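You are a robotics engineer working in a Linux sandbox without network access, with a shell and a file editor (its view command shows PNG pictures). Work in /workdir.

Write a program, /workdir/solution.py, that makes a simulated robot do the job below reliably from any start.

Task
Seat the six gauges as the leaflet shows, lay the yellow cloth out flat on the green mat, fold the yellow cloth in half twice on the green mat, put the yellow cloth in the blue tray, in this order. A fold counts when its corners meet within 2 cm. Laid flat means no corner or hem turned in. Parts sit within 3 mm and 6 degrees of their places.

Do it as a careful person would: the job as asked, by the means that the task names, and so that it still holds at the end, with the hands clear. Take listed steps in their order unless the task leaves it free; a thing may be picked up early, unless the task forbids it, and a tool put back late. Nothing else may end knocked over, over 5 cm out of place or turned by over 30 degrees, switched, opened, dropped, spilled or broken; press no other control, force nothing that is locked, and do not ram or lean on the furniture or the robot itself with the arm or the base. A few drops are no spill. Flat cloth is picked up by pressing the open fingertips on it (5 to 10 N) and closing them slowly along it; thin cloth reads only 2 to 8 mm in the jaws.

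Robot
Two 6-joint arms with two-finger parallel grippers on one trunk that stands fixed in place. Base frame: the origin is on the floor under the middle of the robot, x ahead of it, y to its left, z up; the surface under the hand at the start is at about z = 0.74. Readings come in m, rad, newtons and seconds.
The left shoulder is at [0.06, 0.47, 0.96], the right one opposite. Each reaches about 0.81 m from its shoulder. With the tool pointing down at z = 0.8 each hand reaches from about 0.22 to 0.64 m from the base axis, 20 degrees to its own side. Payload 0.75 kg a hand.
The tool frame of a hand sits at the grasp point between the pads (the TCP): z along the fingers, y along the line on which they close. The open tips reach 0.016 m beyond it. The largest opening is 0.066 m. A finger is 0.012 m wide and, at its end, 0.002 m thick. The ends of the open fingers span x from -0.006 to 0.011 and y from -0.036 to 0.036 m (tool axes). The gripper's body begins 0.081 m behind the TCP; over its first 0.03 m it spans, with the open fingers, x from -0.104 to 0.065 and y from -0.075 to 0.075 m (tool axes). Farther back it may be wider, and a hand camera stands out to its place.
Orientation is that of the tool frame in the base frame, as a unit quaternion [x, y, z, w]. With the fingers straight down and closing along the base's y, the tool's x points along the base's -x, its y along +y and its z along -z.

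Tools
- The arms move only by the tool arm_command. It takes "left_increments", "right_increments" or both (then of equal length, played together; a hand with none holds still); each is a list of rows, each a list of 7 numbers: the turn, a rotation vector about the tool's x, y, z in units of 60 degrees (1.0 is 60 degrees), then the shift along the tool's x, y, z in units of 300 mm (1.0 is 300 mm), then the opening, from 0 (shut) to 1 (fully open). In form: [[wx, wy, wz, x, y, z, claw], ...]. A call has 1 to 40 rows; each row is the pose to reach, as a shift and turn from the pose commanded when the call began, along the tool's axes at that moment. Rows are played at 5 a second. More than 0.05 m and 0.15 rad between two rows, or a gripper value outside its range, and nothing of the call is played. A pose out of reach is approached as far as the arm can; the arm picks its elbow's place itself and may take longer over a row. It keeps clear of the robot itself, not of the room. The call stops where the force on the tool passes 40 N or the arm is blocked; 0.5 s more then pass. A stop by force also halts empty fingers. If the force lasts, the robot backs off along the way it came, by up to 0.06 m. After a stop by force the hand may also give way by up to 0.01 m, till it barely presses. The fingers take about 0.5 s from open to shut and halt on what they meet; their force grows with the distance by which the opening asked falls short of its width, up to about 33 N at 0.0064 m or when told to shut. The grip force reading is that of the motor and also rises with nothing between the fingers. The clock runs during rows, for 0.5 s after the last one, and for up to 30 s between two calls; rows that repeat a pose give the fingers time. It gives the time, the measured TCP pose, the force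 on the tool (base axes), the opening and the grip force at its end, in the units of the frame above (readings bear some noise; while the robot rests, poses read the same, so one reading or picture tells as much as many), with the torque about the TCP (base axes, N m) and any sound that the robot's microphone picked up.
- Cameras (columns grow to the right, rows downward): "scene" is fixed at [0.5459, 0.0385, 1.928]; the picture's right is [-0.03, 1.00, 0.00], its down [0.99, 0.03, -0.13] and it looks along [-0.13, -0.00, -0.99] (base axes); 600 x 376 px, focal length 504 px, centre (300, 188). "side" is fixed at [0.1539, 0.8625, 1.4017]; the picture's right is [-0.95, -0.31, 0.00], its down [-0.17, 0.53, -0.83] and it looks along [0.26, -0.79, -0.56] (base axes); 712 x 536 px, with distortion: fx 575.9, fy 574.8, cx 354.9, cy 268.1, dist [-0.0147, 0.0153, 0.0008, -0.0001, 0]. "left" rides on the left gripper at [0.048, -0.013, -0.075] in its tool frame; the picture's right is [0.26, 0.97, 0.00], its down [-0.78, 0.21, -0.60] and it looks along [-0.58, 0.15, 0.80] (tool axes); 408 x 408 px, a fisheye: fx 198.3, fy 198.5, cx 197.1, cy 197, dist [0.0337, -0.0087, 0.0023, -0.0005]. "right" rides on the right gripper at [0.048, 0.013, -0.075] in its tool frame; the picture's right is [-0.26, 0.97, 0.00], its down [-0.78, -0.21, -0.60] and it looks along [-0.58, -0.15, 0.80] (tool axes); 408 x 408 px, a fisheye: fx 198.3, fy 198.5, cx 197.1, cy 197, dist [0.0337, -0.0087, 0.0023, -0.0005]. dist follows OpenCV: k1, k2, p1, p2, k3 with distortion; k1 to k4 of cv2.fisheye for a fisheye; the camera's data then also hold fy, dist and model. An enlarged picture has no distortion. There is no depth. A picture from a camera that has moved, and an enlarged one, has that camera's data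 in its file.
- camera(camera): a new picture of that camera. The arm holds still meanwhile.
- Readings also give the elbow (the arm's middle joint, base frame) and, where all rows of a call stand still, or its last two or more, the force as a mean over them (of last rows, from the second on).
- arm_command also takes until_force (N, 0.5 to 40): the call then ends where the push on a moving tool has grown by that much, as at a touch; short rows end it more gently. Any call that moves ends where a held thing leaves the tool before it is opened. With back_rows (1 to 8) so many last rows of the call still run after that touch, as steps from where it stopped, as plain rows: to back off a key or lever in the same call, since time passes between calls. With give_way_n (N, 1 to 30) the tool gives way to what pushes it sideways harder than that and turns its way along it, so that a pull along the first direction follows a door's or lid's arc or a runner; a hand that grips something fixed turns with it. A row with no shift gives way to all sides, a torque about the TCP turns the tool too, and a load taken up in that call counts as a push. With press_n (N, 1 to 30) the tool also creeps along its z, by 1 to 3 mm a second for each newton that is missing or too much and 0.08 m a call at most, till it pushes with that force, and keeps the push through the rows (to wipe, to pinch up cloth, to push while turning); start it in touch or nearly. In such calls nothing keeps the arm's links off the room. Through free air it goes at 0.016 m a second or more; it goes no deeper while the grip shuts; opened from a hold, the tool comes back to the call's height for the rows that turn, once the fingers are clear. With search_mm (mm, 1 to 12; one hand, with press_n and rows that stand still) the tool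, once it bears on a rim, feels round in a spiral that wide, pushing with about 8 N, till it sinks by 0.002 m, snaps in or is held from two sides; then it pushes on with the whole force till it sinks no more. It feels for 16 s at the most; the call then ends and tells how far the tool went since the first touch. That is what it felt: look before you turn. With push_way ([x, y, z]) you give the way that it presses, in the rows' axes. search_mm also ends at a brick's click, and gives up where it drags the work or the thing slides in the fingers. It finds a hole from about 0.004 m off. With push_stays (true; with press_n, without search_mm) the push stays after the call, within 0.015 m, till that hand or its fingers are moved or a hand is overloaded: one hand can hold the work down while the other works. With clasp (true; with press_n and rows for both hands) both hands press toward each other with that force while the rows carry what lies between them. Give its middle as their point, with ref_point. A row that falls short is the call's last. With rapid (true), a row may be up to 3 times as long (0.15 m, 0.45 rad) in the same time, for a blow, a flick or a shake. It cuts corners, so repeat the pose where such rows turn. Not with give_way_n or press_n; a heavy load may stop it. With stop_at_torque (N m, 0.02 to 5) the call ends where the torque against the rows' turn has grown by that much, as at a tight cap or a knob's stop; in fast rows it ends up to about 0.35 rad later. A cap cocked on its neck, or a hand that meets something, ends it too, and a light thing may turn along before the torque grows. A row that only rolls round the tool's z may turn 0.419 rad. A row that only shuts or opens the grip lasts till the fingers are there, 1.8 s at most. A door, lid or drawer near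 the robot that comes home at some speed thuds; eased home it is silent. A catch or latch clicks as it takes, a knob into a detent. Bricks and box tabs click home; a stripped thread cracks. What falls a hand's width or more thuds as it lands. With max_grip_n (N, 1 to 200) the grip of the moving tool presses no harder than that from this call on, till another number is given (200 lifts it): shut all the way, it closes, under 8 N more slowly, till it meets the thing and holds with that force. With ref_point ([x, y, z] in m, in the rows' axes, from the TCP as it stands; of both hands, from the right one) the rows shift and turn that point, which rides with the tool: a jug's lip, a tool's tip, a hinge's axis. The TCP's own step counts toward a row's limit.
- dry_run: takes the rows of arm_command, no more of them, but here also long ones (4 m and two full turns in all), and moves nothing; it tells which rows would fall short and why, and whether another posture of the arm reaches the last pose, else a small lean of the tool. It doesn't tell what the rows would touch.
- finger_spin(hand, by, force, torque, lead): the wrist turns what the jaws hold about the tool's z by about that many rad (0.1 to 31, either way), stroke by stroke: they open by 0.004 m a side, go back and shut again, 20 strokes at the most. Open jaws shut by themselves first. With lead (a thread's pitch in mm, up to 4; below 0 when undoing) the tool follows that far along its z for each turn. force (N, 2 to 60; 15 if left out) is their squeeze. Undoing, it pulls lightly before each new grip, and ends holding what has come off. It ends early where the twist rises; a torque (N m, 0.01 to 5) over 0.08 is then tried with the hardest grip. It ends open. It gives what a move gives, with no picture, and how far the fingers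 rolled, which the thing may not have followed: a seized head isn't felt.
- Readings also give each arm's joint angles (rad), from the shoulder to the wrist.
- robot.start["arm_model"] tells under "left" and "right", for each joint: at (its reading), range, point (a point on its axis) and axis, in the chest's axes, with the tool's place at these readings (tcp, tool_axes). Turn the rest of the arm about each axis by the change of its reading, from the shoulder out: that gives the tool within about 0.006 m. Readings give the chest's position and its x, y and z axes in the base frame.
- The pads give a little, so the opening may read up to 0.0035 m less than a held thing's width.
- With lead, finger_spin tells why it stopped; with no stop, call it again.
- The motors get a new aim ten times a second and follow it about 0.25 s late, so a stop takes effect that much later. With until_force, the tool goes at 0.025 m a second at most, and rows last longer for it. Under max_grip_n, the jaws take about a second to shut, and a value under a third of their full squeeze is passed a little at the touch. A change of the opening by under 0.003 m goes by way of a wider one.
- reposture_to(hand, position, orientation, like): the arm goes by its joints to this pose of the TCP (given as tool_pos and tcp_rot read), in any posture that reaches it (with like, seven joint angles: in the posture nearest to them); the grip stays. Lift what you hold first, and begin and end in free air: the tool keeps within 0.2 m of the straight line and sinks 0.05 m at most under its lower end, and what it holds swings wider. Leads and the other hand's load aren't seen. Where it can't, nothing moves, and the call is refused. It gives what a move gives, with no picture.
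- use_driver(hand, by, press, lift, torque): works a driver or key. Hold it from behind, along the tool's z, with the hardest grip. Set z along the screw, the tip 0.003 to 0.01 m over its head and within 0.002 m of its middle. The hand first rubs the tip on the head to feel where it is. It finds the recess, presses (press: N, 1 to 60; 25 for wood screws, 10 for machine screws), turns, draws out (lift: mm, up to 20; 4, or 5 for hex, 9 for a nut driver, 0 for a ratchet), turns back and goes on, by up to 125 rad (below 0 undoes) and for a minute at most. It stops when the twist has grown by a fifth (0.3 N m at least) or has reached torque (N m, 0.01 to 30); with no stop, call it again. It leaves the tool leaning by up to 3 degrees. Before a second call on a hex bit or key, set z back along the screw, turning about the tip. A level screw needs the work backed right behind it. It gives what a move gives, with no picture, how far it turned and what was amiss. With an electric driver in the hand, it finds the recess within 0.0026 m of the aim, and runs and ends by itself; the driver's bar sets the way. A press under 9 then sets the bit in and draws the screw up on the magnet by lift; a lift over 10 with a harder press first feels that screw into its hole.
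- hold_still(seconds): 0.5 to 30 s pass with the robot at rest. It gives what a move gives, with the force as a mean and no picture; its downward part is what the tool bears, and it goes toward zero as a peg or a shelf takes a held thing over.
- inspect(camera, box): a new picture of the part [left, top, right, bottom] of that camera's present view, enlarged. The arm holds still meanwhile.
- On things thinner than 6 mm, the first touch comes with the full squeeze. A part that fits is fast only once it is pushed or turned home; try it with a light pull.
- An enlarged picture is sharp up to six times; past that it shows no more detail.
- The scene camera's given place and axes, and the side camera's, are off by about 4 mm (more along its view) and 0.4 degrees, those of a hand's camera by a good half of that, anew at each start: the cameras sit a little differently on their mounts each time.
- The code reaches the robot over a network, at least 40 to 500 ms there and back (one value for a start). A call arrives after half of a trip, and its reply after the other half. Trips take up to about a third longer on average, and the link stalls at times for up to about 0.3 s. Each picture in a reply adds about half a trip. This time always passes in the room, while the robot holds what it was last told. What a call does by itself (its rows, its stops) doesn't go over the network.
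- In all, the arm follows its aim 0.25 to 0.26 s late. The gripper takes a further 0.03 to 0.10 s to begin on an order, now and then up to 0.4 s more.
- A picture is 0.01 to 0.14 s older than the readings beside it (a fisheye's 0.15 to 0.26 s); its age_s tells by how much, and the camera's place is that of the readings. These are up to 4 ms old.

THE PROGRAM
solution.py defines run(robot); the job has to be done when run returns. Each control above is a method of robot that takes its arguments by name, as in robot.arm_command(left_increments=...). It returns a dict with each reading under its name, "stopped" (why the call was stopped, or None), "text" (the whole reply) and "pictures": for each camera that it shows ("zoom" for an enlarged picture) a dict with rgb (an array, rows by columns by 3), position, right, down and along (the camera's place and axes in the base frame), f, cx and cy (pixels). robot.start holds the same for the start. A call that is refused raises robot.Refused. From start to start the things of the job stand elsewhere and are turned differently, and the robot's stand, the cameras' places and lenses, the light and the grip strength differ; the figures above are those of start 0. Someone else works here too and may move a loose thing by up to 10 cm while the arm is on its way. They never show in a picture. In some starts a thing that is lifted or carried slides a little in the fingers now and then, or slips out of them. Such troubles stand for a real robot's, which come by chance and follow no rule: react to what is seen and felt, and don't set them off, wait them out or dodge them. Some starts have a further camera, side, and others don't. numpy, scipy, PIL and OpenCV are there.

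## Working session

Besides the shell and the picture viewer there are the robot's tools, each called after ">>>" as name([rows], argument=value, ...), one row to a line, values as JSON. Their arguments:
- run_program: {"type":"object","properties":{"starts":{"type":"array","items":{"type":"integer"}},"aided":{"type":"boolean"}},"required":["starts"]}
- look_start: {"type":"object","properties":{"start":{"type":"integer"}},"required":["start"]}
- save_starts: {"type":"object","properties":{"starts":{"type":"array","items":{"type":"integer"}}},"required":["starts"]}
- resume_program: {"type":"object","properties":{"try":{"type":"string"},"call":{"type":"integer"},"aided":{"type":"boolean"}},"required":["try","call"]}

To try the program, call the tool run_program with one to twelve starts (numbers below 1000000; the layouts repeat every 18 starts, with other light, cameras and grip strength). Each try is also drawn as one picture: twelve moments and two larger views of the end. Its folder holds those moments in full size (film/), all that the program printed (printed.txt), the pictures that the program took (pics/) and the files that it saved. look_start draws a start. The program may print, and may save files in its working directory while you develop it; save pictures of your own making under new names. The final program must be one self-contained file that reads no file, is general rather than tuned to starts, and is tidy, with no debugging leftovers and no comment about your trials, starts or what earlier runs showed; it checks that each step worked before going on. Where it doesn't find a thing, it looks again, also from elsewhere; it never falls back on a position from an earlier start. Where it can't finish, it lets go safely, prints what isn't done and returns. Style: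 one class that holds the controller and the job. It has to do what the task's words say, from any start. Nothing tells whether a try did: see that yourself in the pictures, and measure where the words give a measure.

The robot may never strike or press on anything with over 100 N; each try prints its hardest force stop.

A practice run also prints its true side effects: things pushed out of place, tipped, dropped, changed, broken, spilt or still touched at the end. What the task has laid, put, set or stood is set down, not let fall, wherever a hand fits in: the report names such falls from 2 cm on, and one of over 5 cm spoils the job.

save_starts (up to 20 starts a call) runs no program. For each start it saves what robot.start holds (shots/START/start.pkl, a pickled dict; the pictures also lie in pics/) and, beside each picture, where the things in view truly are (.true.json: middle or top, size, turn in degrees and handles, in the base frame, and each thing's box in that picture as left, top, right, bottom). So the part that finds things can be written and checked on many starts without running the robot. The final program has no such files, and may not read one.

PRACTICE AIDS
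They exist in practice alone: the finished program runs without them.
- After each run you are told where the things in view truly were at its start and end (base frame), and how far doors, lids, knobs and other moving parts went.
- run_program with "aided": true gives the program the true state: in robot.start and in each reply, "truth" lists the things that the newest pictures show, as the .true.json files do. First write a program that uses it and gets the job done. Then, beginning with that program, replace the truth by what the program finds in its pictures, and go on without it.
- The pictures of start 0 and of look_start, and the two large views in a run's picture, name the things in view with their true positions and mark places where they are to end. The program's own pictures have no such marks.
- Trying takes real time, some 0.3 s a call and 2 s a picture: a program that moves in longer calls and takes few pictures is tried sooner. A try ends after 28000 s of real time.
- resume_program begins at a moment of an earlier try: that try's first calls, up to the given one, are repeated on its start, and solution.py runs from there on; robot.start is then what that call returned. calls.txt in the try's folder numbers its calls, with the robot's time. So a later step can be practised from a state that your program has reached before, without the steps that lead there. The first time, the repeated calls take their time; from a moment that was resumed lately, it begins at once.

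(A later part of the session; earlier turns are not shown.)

>>> run_program(starts=[84,85,86,87,88,89,90,91,92,93,94,95], aided=true)

```text
start 84: the program ran to its end; ended at 1317 s after 688 calls; force stops 1, the hardest at 40 N; side effects: none; picture: runs/157_start84/film.png
truly, at the start (base frame, m): green plug gauge middle [0.332, 0.485, 0.778], turned -101.0 degrees; orange plug gauge middle [0.366, 0.378, 0.778], turned 106.0 degrees; blue plug gauge middle [0.48, 0.399, 0.778], turned 97.0 degrees; black plug gauge middle [0.334, 0.264, 0.778], turned -15.0 degrees; small ring gauge middle [0.461, 0.469, 0.748], turned -41.0 degrees; large ring gauge middle [0.438, 0.297, 0.75], turned 126.0 degrees; yellow cloth middle [0.408, -0.368, 0.761], its own corners [[0.333, -0.391, 0.744], [0.402, -0.44, 0.742], [0.384, -0.418, 0.787], [0.423, -0.282, 0.745]], 19% lying open; green mat top [0.511, 0.02, 0.743], turned 90.0 degrees; cloth tray top [0.636, -0.315, 0.744], turned -90.0 degrees; gauge stand middle [0.586, 0.355, 0.762], turned -90.0 degrees; knurled spindle nut middle [0.556, 0.59, 0.749], turned -90.0 degrees
truly, at the end (base frame, m): green plug gauge middle [0.609, 0.431, 0.792], turned -14.0 degrees; orange plug gauge middle [0.611, 0.383, 0.792], turned 166.0 degrees; blue plug gauge middle [0.613, 0.333, 0.792], turned 137.0 degrees; black plug gauge middle [0.616, 0.281, 0.792], turned 65.0 degrees; small ring gauge middle [0.555, 0.4, 0.778], turned -115.0 degrees; large ring gauge middle [0.559, 0.308, 0.78], turned 132.0 degrees; yellow cloth middle [0.635, -0.317, 0.75], its own corners [[0.702, -0.258, 0.765], [0.709, -0.262, 0.747], [0.708, -0.244, 0.747], [0.702, -0.258, 0.745]], 25% lying open; green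 mat top [0.511, 0.02, 0.743], turned 90.0 degrees; cloth tray top [0.636, -0.315, 0.744], turned -90.0 degrees
Trying again: the small ring gauge has turned in the fingers
Trying again: the small ring gauge has turned in the fingers
Trying again: a pose is out of reach
Trying again: stopped in row 4 (right hand): the held thing left the tool; the commanded pose is now the measured one
All done.

start 85: the program ran to its end; ended at 1242 s after 629 calls; force stops 0; side effects: none; picture: runs/157_start85/film.png
truly, at the start (base frame, m): green plug gauge middle [0.359, 0.174, 0.778], turned -91.0 degrees; orange plug gauge middle [0.333, 0.307, 0.778], turned -92.0 degrees; blue plug gauge middle [0.471, 0.324, 0.778], turned 86.0 degrees; black plug gauge middle [0.445, 0.153, 0.778], turned -140.0 degrees; small ring gauge middle [0.463, 0.446, 0.748], turned -178.0 degrees; large ring gauge middle [0.409, 0.326, 0.75], turned -81.0 degrees; yellow cloth middle [0.409, -0.432, 0.763], its own corners [[0.337, -0.394, 0.744], [0.349, -0.484, 0.742], [0.338, -0.452, 0.766], [0.486, -0.335, 0.748]], 19% lying open; green mat top [0.511, -0.08, 0.743], turned 90.0 degrees; cloth tray top [0.636, -0.415, 0.744], turned -90.0 degrees; gauge stand middle [0.586, 0.255, 0.762], turned -90.0 degrees
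truly, at the end (base frame, m): green plug gauge middle [0.618, 0.33, 0.792], turned -22.0 degrees; orange plug gauge middle [0.619, 0.282, 0.792], turned -25.0 degrees; blue plug gauge middle [0.619, 0.232, 0.792], turned 136.0 degrees; black plug gauge middle [0.619, 0.18, 0.792], turned -57.0 degrees; small ring gauge middle [0.564, 0.302, 0.778], turned 178.0 degrees; large ring gauge middle [0.564, 0.21, 0.78], turned -86.0 degrees; yellow cloth middle [0.572, -0.074, 0.751], its own corners [[0.49, 0.06, 0.744], [0.615, 0.038, 0.744], [0.554, -0.189, 0.755], [0.482, -0.213, 0.744]], 57% lying open; green mat top [0.511, -0.08, 0.743], turned 90.0 degrees; cloth tray top [0.636, -0.415, 0.744], turned -90.0 degrees; gauge stand middle [0.589, 0.254, 0.762], turned -90.0 degrees; blue tray middle [0.636, -0.415, 0.755], turned -90.0 degrees; leaflet middle [0.859, -0.067, 0.873], turned -86.0 degrees; knurled spindle nut middle [0.556, 0.49, 0.749], turned -90.0 degrees
Trying again: the small ring gauge has turned in the fingers
Trying again: stopped in row 28 (left hand): the held thing left the tool; the commanded pose is now the measured one
Trying again: stopped in row 6 (left hand): the held thing left the tool; the commanded pose is now the measured one

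start 86: the program ran to its end; ended at 852 s after 495 calls; force stops 1, the hardest at 40 N; side effects: none; picture: runs/157_start86/film.png
truly, at the start (base frame, m): green plug gauge middle [0.349, 0.393, 0.778], turned 177.0 degrees; orange plug gauge middle [0.418, 0.214, 0.781], turned -116.0 degrees; blue plug gauge middle [0.475, 0.513, 0.778], turned -85.0 degrees; black plug gauge middle [0.398, 0.497, 0.778], turned -141.0 degrees; small ring gauge middle [0.483, 0.32, 0.748], turned 43.0 degrees; large ring gauge middle [0.402, 0.31, 0.75], turned -91.0 degrees; yellow cloth middle [0.394, -0.362, 0.764], its own corners [[0.318, -0.344, 0.757], [0.355, -0.442, 0.742], [0.348, -0.409, 0.781], [0.435, -0.266, 0.741]], 21% lying open; green mat top [0.511, 0.02, 0.743], turned 90.0 degrees; cloth tray top [0.636, -0.315, 0.744], turned -90.0 degrees; gauge stand middle [0.586, 0.355, 0.762], turned -90.0 degrees; knurled spindle nut middle [0.556, 0.59, 0.749], turned -90.0 degrees
truly, at the end (base frame, m): green plug gauge middle [0.617, 0.431, 0.792], turned -119.0 degrees; orange plug gauge middle [0.617, 0.383, 0.792], turned -89.0 degrees; blue plug gauge middle [0.617, 0.333, 0.792], turned -62.0 degrees; black plug gauge middle [0.617, 0.281, 0.792], turned -107.0 degrees; small ring gauge middle [0.562, 0.403, 0.778], turned 56.0 degrees; large ring gauge middle [0.562, 0.311, 0.78], turned -85.0 degrees; yellow cloth middle [0.636, -0.312, 0.75], its own corners [[0.709, -0.254, 0.745], [0.7, -0.248, 0.745], [0.706, -0.251, 0.749], [0.707, -0.244, 0.746]], 25% lying open; green mat top [0.511, 0.02, 0.743], turned 90.0 degrees; cloth tray top [0.636, -0.315, 0.744], turned -90.0 degrees
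Trying again: stopped in row 8 (left hand): the held thing left the tool; the commanded pose is now the measured one
Trying again: the left hand does not hold the cloth
Trying again: the yellow cloth is out of reach
All done.

start 87: the program ran to its end; ended at 672 s after 395 calls; force stops 0; side effects: none; picture: runs/157_start87/film.png
truly, at the start (base frame, m): green plug gauge middle [0.438, 0.48, 0.778], turned -110.0 degrees; orange plug gauge middle [0.315, 0.436, 0.778], turned 6.0 degrees; blue plug gauge middle [0.32, 0.218, 0.778], turned 172.0 degrees; black plug gauge middle [0.373, 0.492, 0.778], turned 66.0 degrees; small ring gauge middle [0.355, 0.381, 0.748], turned -170.0 degrees; large ring gauge middle [0.399, 0.239, 0.75], turned 81.0 degrees; yellow cloth middle [0.332, -0.375, 0.765], its own corners [[0.259, -0.36, 0.77], [0.308, -0.45, 0.742], [0.286, -0.42, 0.764], [0.373, -0.27, 0.741]], 18% lying open; green mat top [0.461, -0.03, 0.743], turned 90.0 degrees; cloth tray top [0.586, -0.365, 0.744], turned -90.0 degrees; gauge stand middle [0.536, 0.305, 0.762], turned -90.0 degrees; blue tray middle [0.586, -0.365, 0.755], turned -90.0 degrees
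truly, at the end (base frame, m): green plug gauge middle [0.567, 0.381, 0.792], turned -121.0 degrees; orange plug gauge middle [0.568, 0.333, 0.792], turned 100.0 degrees; blue plug gauge middle [0.569, 0.283, 0.792], turned -148.0 degrees; black plug gauge middle [0.569, 0.23, 0.792], turned 108.0 degrees; small ring gauge middle [0.513, 0.352, 0.778], turned -167.0 degrees; large ring gauge middle [0.514, 0.26, 0.78], turned 91.0 degrees; yellow cloth middle [0.584, -0.364, 0.749], its own corners [[0.645, -0.288, 0.756], [0.644, -0.296, 0.745], [0.645, -0.286, 0.746], [0.643, -0.288, 0.754]], 26% lying open; green mat top [0.461, -0.03, 0.743], turned 90.0 degrees; cloth tray top [0.586, -0.365, 0.744], turned -90.0 degrees
All done.

start 88: the program ran to its end; ended at 999 s after 488 calls; force stops 0; side effects: none; picture: runs/157_start88/film.png
truly, at the start (base frame, m): green plug gauge middle [0.338, 0.542, 0.778], turned -98.0 degrees; orange plug gauge middle [0.459, 0.4, 0.778], turned -89.0 degrees; blue plug gauge middle [0.478, 0.529, 0.778], turned 167.0 degrees; black plug gauge middle [0.407, 0.159, 0.781], turned 106.0 degrees; small ring gauge middle [0.359, 0.411, 0.748], turned -135.0 degrees; large ring gauge middle [0.369, 0.298, 0.75], turned 19.0 degrees; yellow cloth middle [0.426, -0.344, 0.762], its own corners [[0.357, -0.362, 0.767], [0.436, -0.405, 0.742], [0.392, -0.398, 0.786], [0.451, -0.241, 0.741]], 20% lying open; green mat top [0.511, 0.02, 0.743], turned 90.0 degrees; cloth tray top [0.636, -0.315, 0.744], turned -90.0 degrees; gauge stand middle [0.586, 0.355, 0.762], turned -90.0 degrees
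truly, at the end (base frame, m): green plug gauge middle [0.62, 0.429, 0.792], turned -35.0 degrees; orange plug gauge middle [0.62, 0.382, 0.792], turned -48.0 degrees; blue plug gauge middle [0.619, 0.331, 0.792], turned -171.0 degrees; black plug gauge middle [0.619, 0.28, 0.792], turned 178.0 degrees; small ring gauge middle [0.564, 0.402, 0.778], turned -133.0 degrees; large ring gauge middle [0.564, 0.31, 0.78], turned 21.0 degrees; yellow cloth middle [0.502, 0.003, 0.747], its own corners [[0.649, 0.107, 0.744], [0.615, -0.106, 0.744], [0.348, -0.127, 0.751], [0.366, 0.156, 0.746]], 92% lying open; green mat top [0.511, 0.02, 0.743], turned 90.0 degrees; cloth tray top [0.636, -0.315, 0.744], turned -90.0 degrees; gauge stand middle [0.589, 0.354, 0.762], turned -90.0 degrees; blue tray middle [0.636, -0.315, 0.755], turned -90.0 degrees
Trying again: the fingers missed the small ring gauge

start 89: the program ran to its end; ended at 1336 s after 757 calls; force stops 2, the hardest at 40 N; side effects: none; picture: runs/157_start89/film.png
truly, at the start (base frame, m): green plug gauge middle [0.506, 0.319, 0.778], turned -67.0 degrees; orange plug gauge middle [0.402, 0.352, 0.778], turned -3.0 degrees; blue plug gauge middle [0.618, 0.44, 0.778], turned -175.0 degrees; black plug gauge middle [0.472, 0.488, 0.778], turned 120.0 degrees; small ring gauge middle [0.433, 0.279, 0.748], turned -109.0 degrees; large ring gauge middle [0.522, 0.233, 0.75], turned -77.0 degrees; yellow cloth middle [0.497, -0.386, 0.764], its own corners [[0.4, -0.36, 0.753], [0.467, -0.468, 0.742], [0.448, -0.445, 0.771], [0.538, -0.296, 0.744]], 19% lying open; green mat top [0.561, -0.03, 0.743], turned 90.0 degrees; cloth tray top [0.686, -0.365, 0.744], turned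 -90.0 degrees
truly, at the end (base frame, m): green plug gauge middle [0.667, 0.38, 0.792], turned -20.0 degrees; orange plug gauge middle [0.664, 0.332, 0.792], turned -20.0 degrees; blue plug gauge middle [0.661, 0.282, 0.792], turned -153.0 degrees; black plug gauge middle [0.658, 0.23, 0.792], turned 152.0 degrees; small ring gauge middle [0.611, 0.355, 0.778], turned -97.0 degrees; large ring gauge middle [0.605, 0.263, 0.78], turned -10.0 degrees; yellow cloth middle [0.695, -0.358, 0.75], its own corners [[0.768, -0.303, 0.758], [0.765, -0.302, 0.754], [0.773, -0.298, 0.759], [0.771, -0.32, 0.749]], 25% lying open; green mat top [0.561, -0.03, 0.743], turned 90.0 degrees; cloth tray top [0.686, -0.365, 0.744], turned -90.0 degrees
Trying again: the large ring gauge has turned in the fingers
Trying again: stopped in row 3 (left hand): the force on the tool passed its limit at 40 N (the readings are from after the stop); the commanded pose is now the measured one
Trying again: the gauge stand is no longer where it stood
Trying again: the large ring gauge is no longer where it stood
Trying again: stopped in row 7 (left hand): the held thing left the tool; the commanded pose is now the measured one
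All done.

start 90: the program ran to its end; ended at 803 s after 451 calls; force stops 1, the hardest at 43 N; side effects: none; picture: runs/157_start90/film.png
truly, at the start (base frame, m): green plug gauge middle [0.396, 0.455, 0.778], turned 117.0 degrees; orange plug gauge middle [0.449, 0.182, 0.778], turned -88.0 degrees; blue plug gauge middle [0.429, 0.287, 0.778], turned 132.0 degrees; black plug gauge middle [0.367, 0.279, 0.778], turned -102.0 degrees; small ring gauge middle [0.382, 0.208, 0.748], turned -111.0 degrees; large ring gauge middle [0.416, 0.368, 0.75], turned -20.0 degrees; yellow cloth middle [0.371, -0.418, 0.763], its own corners [[0.286, -0.414, 0.754], [0.326, -0.487, 0.742], [0.335, -0.472, 0.775], [0.435, -0.321, 0.741]], 20% lying open; green mat top [0.461, -0.03, 0.743], turned 90.0 degrees; cloth tray top [0.586, -0.365, 0.744], turned -90.0 degrees; blue tray middle [0.586, -0.365, 0.755], turned -90.0 degrees; gauge stand middle [0.536, 0.305, 0.762], turned -90.0 degrees
truly, at the end (base frame, m): green plug gauge middle [0.564, 0.381, 0.792], turned 108.0 degrees; orange plug gauge middle [0.565, 0.333, 0.792], turned -68.0 degrees; blue plug gauge middle [0.566, 0.283, 0.792], turned 148.0 degrees; black plug gauge middle [0.567, 0.231, 0.792], turned -65.0 degrees; small ring gauge middle [0.51, 0.352, 0.778], turned -98.0 degrees; large ring gauge middle [0.511, 0.26, 0.78], turned -20.0 degrees; yellow cloth middle [0.591, -0.361, 0.749], its own corners [[0.661, -0.302, 0.746], [0.667, -0.305, 0.746], [0.662, -0.292, 0.753], [0.656, -0.293, 0.755]], 26% lying open; green mat top [0.461, -0.03, 0.743], turned 90.0 degrees; cloth tray top [0.586, -0.365, 0.744], turned -90.0 degrees
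Trying again: the small ring gauge is no longer where it stood
Trying again: the left hand does not hold the cloth
All done.

start 91: the program ran to its end; ended at 1231 s after 659 calls; force stops 1, the hardest at 40 N; side effects: none; picture: runs/157_start91/film.png
truly, at the start (base frame, m): green plug gauge middle [0.341, 0.231, 0.778], turned -74.0 degrees; orange plug gauge middle [0.33, 0.326, 0.778], turned -102.0 degrees; blue plug gauge middle [0.43, 0.565, 0.778], turned 67.0 degrees; black plug gauge middle [0.47, 0.445, 0.778], turned -1.0 degrees; small ring gauge middle [0.372, 0.417, 0.748], turned -155.0 degrees; large ring gauge middle [0.525, 0.507, 0.75], turned 5.0 degrees; yellow cloth middle [0.415, -0.378, 0.759], its own corners [[0.354, -0.329, 0.765], [0.393, -0.427, 0.742], [0.354, -0.421, 0.741], [0.449, -0.274, 0.741]], 19% lying open; green mat top [0.511, 0.02, 0.743], turned 90.0 degrees; cloth tray top [0.636, -0.315, 0.744], turned -90.0 degrees; blue tray middle [0.636, -0.315, 0.755], turned -90.0 degrees; gauge stand middle [0.586, 0.355, 0.762], turned -90.0 degrees
truly, at the end (base frame, m): green plug gauge middle [0.619, 0.43, 0.792], turned 5.0 degrees; orange plug gauge middle [0.619, 0.382, 0.792], turned -21.0 degrees; blue plug gauge middle [0.619, 0.332, 0.792], turned 80.0 degrees; black plug gauge middle [0.619, 0.28, 0.792], turned 33.0 degrees; small ring gauge middle [0.564, 0.402, 0.778], turned -152.0 degrees; large ring gauge middle [0.564, 0.31, 0.78], turned -57.0 degrees; yellow cloth middle [0.63, -0.316, 0.75], its own corners [[0.703, -0.249, 0.745], [0.706, -0.251, 0.746], [0.702, -0.251, 0.751], [0.697, -0.26, 0.745]], 25% lying open; green mat top [0.511, 0.02, 0.743], turned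 90.0 degrees; cloth tray top [0.634, -0.318, 0.744], turned -91.0 degrees
Trying again: the left hand does not hold the cloth
All done.

start 92: the program ran to its end; ended at 652 s after 364 calls; force stops 1, the hardest at 41 N; side effects: none; picture: runs/157_start92/film.png
truly, at the start (base frame, m): green plug gauge middle [0.304, 0.08, 0.778], turned -22.0 degrees; orange plug gauge middle [0.355, 0.314, 0.778], turned -51.0 degrees; blue plug gauge middle [0.424, 0.256, 0.778], turned -6.0 degrees; black plug gauge middle [0.32, 0.217, 0.778], turned -40.0 degrees; small ring gauge middle [0.415, 0.347, 0.748], turned -18.0 degrees; large ring gauge middle [0.379, 0.111, 0.75], turned 79.0 degrees; yellow cloth middle [0.389, -0.525, 0.76], its own corners [[0.323, -0.467, 0.767], [0.364, -0.608, 0.742], [0.347, -0.574, 0.783], [0.394, -0.398, 0.741]], 23% lying open; green mat top [0.461, -0.13, 0.743], turned 90.0 degrees; cloth tray top [0.586, -0.465, 0.744], turned -90.0 degrees; gauge stand middle [0.536, 0.205, 0.762], turned -90.0 degrees; blue tray middle [0.586, -0.465, 0.755], turned -90.0 degrees; leaflet middle [0.791, -0.072, 0.873], turned -85.0 degrees
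truly, at the end (base frame, m): green plug gauge middle [0.569, 0.28, 0.792], turned 15.0 degrees; orange plug gauge middle [0.569, 0.232, 0.792], turned 13.0 degrees; blue plug gauge middle [0.57, 0.182, 0.792], turned 55.0 degrees; black plug gauge middle [0.571, 0.13, 0.792], turned 41.0 degrees; small ring gauge middle [0.514, 0.251, 0.778], turned -46.0 degrees; large ring gauge middle [0.515, 0.159, 0.78], turned 103.0 degrees; yellow cloth middle [0.588, -0.466, 0.751], its own corners [[0.655, -0.392, 0.75], [0.656, -0.402, 0.756], [0.648, -0.4, 0.745], [0.656, -0.4, 0.745]], 25% lying open; green mat top [0.461, -0.13, 0.743], turned 90.0 degrees; cloth tray top [0.586, -0.465, 0.744], turned -90.0 degrees
Trying again: a pose is out of reach
All done.

start 93: the program ran to its end; ended at 544 s after 314 calls; force stops 1, the hardest at 40 N; side effects: none; picture: runs/157_start93/film.png
truly, at the start (base frame, m): green plug gauge middle [0.359, 0.158, 0.778], turned 139.0 degrees; orange plug gauge middle [0.404, 0.238, 0.778], turned 56.0 degrees; blue plug gauge middle [0.359, 0.373, 0.778], turned 77.0 degrees; black plug gauge middle [0.493, 0.293, 0.778], turned -75.0 degrees; small ring gauge middle [0.341, 0.296, 0.748], turned 77.0 degrees; large ring gauge middle [0.483, 0.192, 0.75], turned -93.0 degrees; yellow cloth middle [0.414, -0.431, 0.757], its own corners [[0.323, -0.428, 0.741], [0.39, -0.515, 0.742], [0.428, -0.516, 0.77], [0.453, -0.299, 0.742]], 28% lying open; green mat top [0.511, -0.08, 0.743], turned 90.0 degrees; cloth tray top [0.636, -0.415, 0.744], turned -90.0 degrees
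truly, at the end (base frame, m): green plug gauge middle [0.617, 0.33, 0.792], turned -149.0 degrees; orange plug gauge middle [0.617, 0.282, 0.792], turned 113.0 degrees; blue plug gauge middle [0.618, 0.232, 0.792], turned 142.0 degrees; black plug gauge middle [0.618, 0.18, 0.792], turned -9.0 degrees; small ring gauge middle [0.562, 0.302, 0.778], turned 93.0 degrees; large ring gauge middle [0.563, 0.21, 0.78], turned -81.0 degrees; yellow cloth middle [0.637, -0.418, 0.75], its own corners [[0.713, -0.358, 0.751], [0.711, -0.36, 0.749], [0.709, -0.359, 0.747], [0.702, -0.347, 0.753]], 26% lying open; green mat top [0.511, -0.08, 0.743], turned 90.0 degrees; cloth tray top [0.636, -0.415, 0.744], turned -90.0 degrees
Trying again: the large ring gauge is no longer where it stood
All done.

start 94: the program ran to its end; ended at 1187 s after 638 calls; force stops 0; side effects: none; picture: runs/157_start94/film.png
truly, at the start (base frame, m): green plug gauge middle [0.548, 0.408, 0.778], turned 90.0 degrees; orange plug gauge middle [0.392, 0.222, 0.778], turned 108.0 degrees; blue plug gauge middle [0.465, 0.452, 0.778], turned -143.0 degrees; black plug gauge middle [0.409, 0.29, 0.778], turned 135.0 degrees; small ring gauge middle [0.524, 0.318, 0.748], turned 100.0 degrees; large ring gauge middle [0.52, 0.236, 0.75], turned 157.0 degrees; yellow cloth middle [0.467, -0.405, 0.766], its own corners [[0.39, -0.392, 0.777], [0.471, -0.473, 0.742], [0.438, -0.471, 0.764], [0.486, -0.292, 0.741]], 19% lying open; green mat top [0.561, -0.03, 0.743], turned 90.0 degrees; cloth tray top [0.686, -0.365, 0.744], turned -90.0 degrees; gauge stand middle [0.636, 0.305, 0.762], turned -90.0 degrees
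truly, at the end (base frame, m): green plug gauge middle [0.674, 0.379, 0.792], turned 128.0 degrees; orange plug gauge middle [0.674, 0.331, 0.792], turned -156.0 degrees; blue plug gauge middle [0.674, 0.281, 0.792], turned -86.0 degrees; black plug gauge middle [0.675, 0.229, 0.792], turned -157.0 degrees; small ring gauge middle [0.619, 0.351, 0.778], turned 117.0 degrees; large ring gauge middle [0.62, 0.258, 0.78], turned 166.0 degrees; yellow cloth middle [0.502, -0.026, 0.745], its own corners [[0.651, 0.119, 0.749], [0.37, 0.114, 0.747], [0.354, -0.168, 0.741], [0.641, -0.169, 0.749]], 97% lying open; green mat top [0.561, -0.03, 0.743], turned 90.0 degrees; cloth tray top [0.686, -0.365, 0.744], turned -90.0 degrees
Trying again: a pose is out of reach
Trying again: the left wrist would have to flip
Trying again: the large ring gauge has turned in the fingers
Trying again: the yellow cloth is out of reach
Trying again: a pose is out of reach

start 95: the program ran to its end; ended at 1218 s after 616 calls; force stops 0; side effects: none; picture: runs/157_start95/film.png
truly, at the start (base frame, m): green plug gauge middle [0.396, 0.424, 0.778], turned -175.0 degrees; orange plug gauge middle [0.29, 0.346, 0.778], turned 66.0 degrees; blue plug gauge middle [0.465, 0.57, 0.778], turned 43.0 degrees; black plug gauge middle [0.312, 0.459, 0.778], turned 74.0 degrees; small ring gauge middle [0.324, 0.541, 0.748], turned 170.0 degrees; large ring gauge middle [0.391, 0.348, 0.75], turned -123.0 degrees; yellow cloth middle [0.321, -0.278, 0.762], its own corners [[0.28, -0.208, 0.763], [0.29, -0.348, 0.742], [0.268, -0.312, 0.785], [0.364, -0.171, 0.741]], 21% lying open; green mat top [0.461, 0.07, 0.743], turned 90.0 degrees; cloth tray top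 [0.586, -0.265, 0.744], turned -90.0 degrees; gauge stand middle [0.536, 0.405, 0.762], turned -90.0 degrees; knurled spindle nut middle [0.506, 0.64, 0.749], turned -90.0 degrees
truly, at the end (base frame, m): green plug gauge middle [0.569, 0.481, 0.792], turned -167.0 degrees; orange plug gauge middle [0.569, 0.433, 0.792], turned -169.0 degrees; blue plug gauge middle [0.569, 0.383, 0.792], turned 19.0 degrees; black plug gauge middle [0.569, 0.331, 0.792], turned -179.0 degrees; small ring gauge middle [0.515, 0.453, 0.778], turned -77.0 degrees; large ring gauge middle [0.514, 0.361, 0.78], turned -111.0 degrees; yellow cloth middle [0.573, -0.245, 0.751], its own corners [[0.635, -0.166, 0.745], [0.647, -0.203, 0.745], [0.635, -0.177, 0.745], [0.634, -0.17, 0.756]], 26% lying open; green mat top [0.461, 0.07, 0.743], turned 90.0 degrees; cloth tray top [0.586, -0.265, 0.744], turned -90.0 degrees
Trying again: stopped in row 9 (left hand): the held thing left the tool; the commanded pose is now the measured one
Trying again: stopped in row 1 (right hand): the held thing left the tool; the commanded pose is now the measured one
Trying again: stopped in row 1 (right hand): the held thing left the tool; the commanded pose is now the measured one
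All done.
```

```bash
cd /workdir; wc -l src/*.py; for s in 85 88 94; do echo "== $s"; grep -E "FLAT\?|PAT|FOLD1|OFFSETS|HALF|QK|TRUEGAP|TROUBLE" runs/157_start$s/log.txt | cut -c1-170 | head -40; done
```

```text
    87 src/dbg.py
   103 src/p0_head.py
   245 src/p1_arm.py
   334 src/p2_see.py
    54 src/p3_room.py
   569 src/p4_gauges.py
   526 src/p5_cloth.py
   268 src/p6_fold.py
   115 src/p7_job.py
  2301 total
== 85
[c133 t230 w318] TROUBLE held the small ring gauge has turned in the fingers
[c138 t242 w330] TROUBLE the small ring gauge has turned in the fingers
[c189 t321 w431] FLAT? 0.117 [381.5 146.9 114. 216.3] [ 97.1 151.7 14.8 5.3]
[c205 t374 w532] FLAT? 0.2497 [208.1 157.2 220.9 76. ] [10.5 12.4 34.7 2.5]
[c224 t418 w639] TROUBLE stopped in row 28 (left hand): the held thing left the tool; the commanded pose is now the measured one
[c231 t429 w652] FLAT? 0.5098 [311.7 188.4 133.8 275.2] [28.5 5.4 1.2 12.5]
[c251 t474 w733] FLAT? 0.4483 [181.4 217. 146.9 265. ] [9.4 9.8 0.8 5.3]
[c271 t517 w799] FLAT? 0.6418 [210. 255.5 239.9 253. ] [ 7.7 7.5 3. 22.6]
[c294 t563 w872] FLAT? 0.7276 [272.4 269.8 224.1 261.8] [24.2 4.3 4.6 1.6]
[c316 t608 w933] FLAT? 0.8095 [296.7 257.1 278.6 244.9] [4.7 6.1 0.6 2.3]
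[c325 t626 w963] TROUBLE stopped in row 6 (left hand): the held thing left the tool; the commanded pose is now the measured one
[c337 t653 w999] FLAT? 0.3422 [282.5 19.3 387.4 223.8] [13.7 5.2 8.3 72.9]
[c366 t710 w1094] FLAT? 0.2494 [323.9 86.5 261.4 93.1] [ 0.3 10.6 12.4 37.7]
[c385 t754 w1163] FLAT? 0.3264 [265.8 24.8 353.5 242. ] [20.4 4.7 3.4 40.2]
[c407 t804 w1251] FLAT? 0.5454 [293.8 224.7 238.6 162.8] [21.4 29. 3.2 24.9]
[c427 t847 w1308] FLAT? 0.7788 [285.6 252. 275.2 248. ] [10.7 16.1 5.2 0.7]
[c463 t919 w1415] FLAT? 0.5982 [274.8 159.2 307.9 214.6] [11.2 2.1 5.2 15.9]
[c480 t962 w1477] FLAT? 0.5601 [289.3 148.9 300.8 197.8] [10.5 13. 7.3 8.5]
[c497 t1006 w1541] FLAT? 0.7605 [291.8 231.9 294.3 235.1] [ 8.4 4.8 3. 13.2]
[c516 t1046 w1602] PAT [2.]
[c526 t1063 w1616] FLAT? 0.9762 [297.9 293. 295.5 297.6] [5.1 4.9 5. 4.8]
[c526 t1063 w1616] FOLD1
[c550 t1100 w1669] OFFSETS [13. 7. 0. -3.] [15.3 -6.7] 5.2
[c560 t1117 w1690] OFFSETS [2. 2. 5. 4.] [1.5 5.1] -5.2
[c570 t1134 w1708] OFFSETS [ 5. 7. 10. 10.] [ 4.4 11.6] -10.4
[c580 t1151 w1727] OFFSETS [ 9. 8. 4. -2.] [12.2 -2.6] 9.021e-14
[c590 t1168 w1747] OFFSETS [1. 4. 8. 6.] [1. 8.6] -13
[c600 t1185 w1766] OFFSETS [ 7. 7. 3. -6.] [11.4 -5.8] 7.8
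[c610 t1202 w1785] FLAT? 0.4834 [292.9 146.9 298.2 148.5] [ 1. 3.9 13. 9.6]
== 88
[c95 t162 w217] TROUBLE the fingers missed the small ring gauge
[c144 t239 w345] FLAT? 0.1825 [237.4 144.9 168.4 41.2] [ 4.5 47.2 1.3 0.2]
[c160 t279 w426] FLAT? 0.2224 [195.2 77.6 157.4 180.5] [62.2 1.6 8.4 17.7]
[c188 t331 w546] FLAT? 0.2328 [159.6 230. 315.5 12. ] [ 4.9 15.6 78.2 13.8]
[c210 t382 w645] FLAT? 0.248 [193.7 216.7 266.8 4.6] [12.6 12.3 47. 8.4]
[c227 t418 w695] FLAT? 0.3349 [249.8 219.8 332.6 20.1] [ 3.9 24.9 14.2 22.8]
[c247 t463 w773] FLAT? 0.4444 [127.6 199.5 334.2 220.3] [27.1 11.1 17.5 1.9]
[c268 t512 w863] FLAT? 0.423 [268.2 119.4 304.9 170. ] [65.3 36.8 4.1 0.2]
[c288 t554 w934] FLAT? 0.4442 [257.3 70.5 321.2 234.6] [49.4 5.2 1.5 10.7]
[c304 t593 w989] FLAT? 0.2878 [196.5 168.4 253.6 81.1] [32.2 18.7 12.3 0.2]
[c329 t640 w1071] FLAT? 0.4559 [205.1 94.7 320.5 250.7] [15. 8.7 4.6 23.7]
[c349 t682 w1134] FLAT? 0.4698 [234.2 87.3 333.7 242.8] [30.2 2.2 2.4 29.6]
[c368 t724 w1199] FLAT? 0.4676 [232.7 97.8 341.5 227.8] [29.8 6.3 5.5 29.2]
[c384 t763 w1260] FLAT? 0.2466 [265.5 124.7 209.7 122. ] [53.2 40.7 29.3 3.2]
[c405 t808 w1345] FLAT? 0.351 [243.6 95.8 149.6 331.8] [26.6 7.6 1.1 12.8]
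[c425 t862 w1447] FLAT? 0.265 [226.2 90. 219.4 184.1] [47.2 0.7 18.1 17.5]
[c449 t915 w1534] FLAT? 0.3226 [218.1 76.4 197.5 241. ] [36.2 2.8 2.5 20.6]
[c474 t965 w1622] FLAT? 0.6651 [279.6 285.9 193.9 240.9] [17. 31.8 5.7 5. ]
== 94
[c59 t93 w129] TROUBLE a pose is out of reach
[c83 t132 w186] TROUBLE the left wrist would have to flip
[c159 t260 w380] TROUBLE held the large ring gauge has turned in the fingers
[c164 t270 w389] TROUBLE the large ring gauge has turned in the fingers
[c196 t313 w441] FLAT? 0.1481 [ 94. 14.4 277.3 219.8] [ 4.9 7.3 15.7 70.7]
[c212 t356 w522] FLAT? 0.222 [304.7 103.8 67.1 303.2] [118.5 5.9 12.3 0.3]
[c242 t408 w628] FLAT? 0.4283 [381.9 272.8 265.3 34.5] [ 0.4 108.5 10.1 3.3]
[c259 t449 w693] FLAT? 0.4629 [532.6 76.5 291.6 356. ] [243.5 19.4 14.7 0.5]
[c281 t492 w757] FLAT? 0.4988 [274.7 255.2 302.6 84.7] [ 5. 33. 15.2 9.5]
[c302 t536 w825] FLAT? 0.7291 [283.9 245.9 294.4 209.7] [11.4 7.1 1.2 2. ]
[c321 t575 w880] PAT [0. 3.]
[c328 t592 w893] TROUBLE the yellow cloth is out of reach
[c336 t600 w899] FLAT? 0.9658 [294.2 283.9 298.5 302.2] [6. 1.6 3.5 6.4]
[c336 t600 w899] FOLD1
[c360 t636 w951] OFFSETS [-5. -1. -1. -2.] [-4. -0.4] -7.8
[c370 t653 w974] OFFSETS [-1. -1. 1. 1.] [-1.6 1.6] -2.6
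[c380 t669 w996] OFFSETS [7. 7. 7. 3.] [8.4 3.6] 5.2
[c381 t674 w999] TROUBLE a pose is out of reach
[c388 t684 w1004] OFFSETS [7. 7. 7. 3.] [8.4 3.6] 5.2
[c411 t725 w1074] TRUEGAP 0 True False 34 33
[c411 t725 w1075] HALF [-7.7 5.8]
[c411 t725 w1075] QK g33 xy32 (-7 5 1) (9 -9 1) (-13 13 9) (-3 -3 13)
[c420 t741 w1090] TRUEGAP 1 True False 43 41
[c420 t741 w1090] HALF [-1.9 2.5]
[c420 t741 w1090] QK g43 xy41 (0 0 1) (15 -16 1) (-14 12 14) (-4 -4 15)
[c429 t756 w1100] TRUEGAP 2 False False 43 41
[c429 t756 w1100] FLAT? 0.2718 [140.7 171.2 171. 154.1] [ 3.8 5.4 30.2 7.5]
[c454 t804 w1193] FLAT? 0.2099 [166.1 152.5 98.2 166.5] [32.6 11. 8.4 9.5]
[c481 t856 w1289] FLAT? 0.2401 [221.3 165.5 239.9 82.5] [ 1.7 57.1 10.6 30.3]
[c497 t895 w1346] FLAT? 0.3244 [315.3 43.1 359.2 146.6] [34.8 1. 17.1 17.5]
[c517 t936 w1412] FLAT? 0.5097 [294.1 91. 303.2 301.1] [16.9 19.9 2.5 61.4]
[c536 t976 w1470] FLAT? 0.7664 [291.3 230.7 254.8 270.1] [10.6 4.7 2. 4.5]
[c555 t1015 w1528] PAT [1. 2.]
[c572 t1048 w1556] FLAT? 0.9258 [285.6 297.7 293.4 275.2] [2.6 4.2 3.6 3.7]
[c590 t1086 w1607] FLAT? 0.7599 [295.2 264. 279.1 213.5] [ 8.3 10.4 3.8 5. ]
[c617 t1138 w1687] PAT [0. 1. 3.]
```

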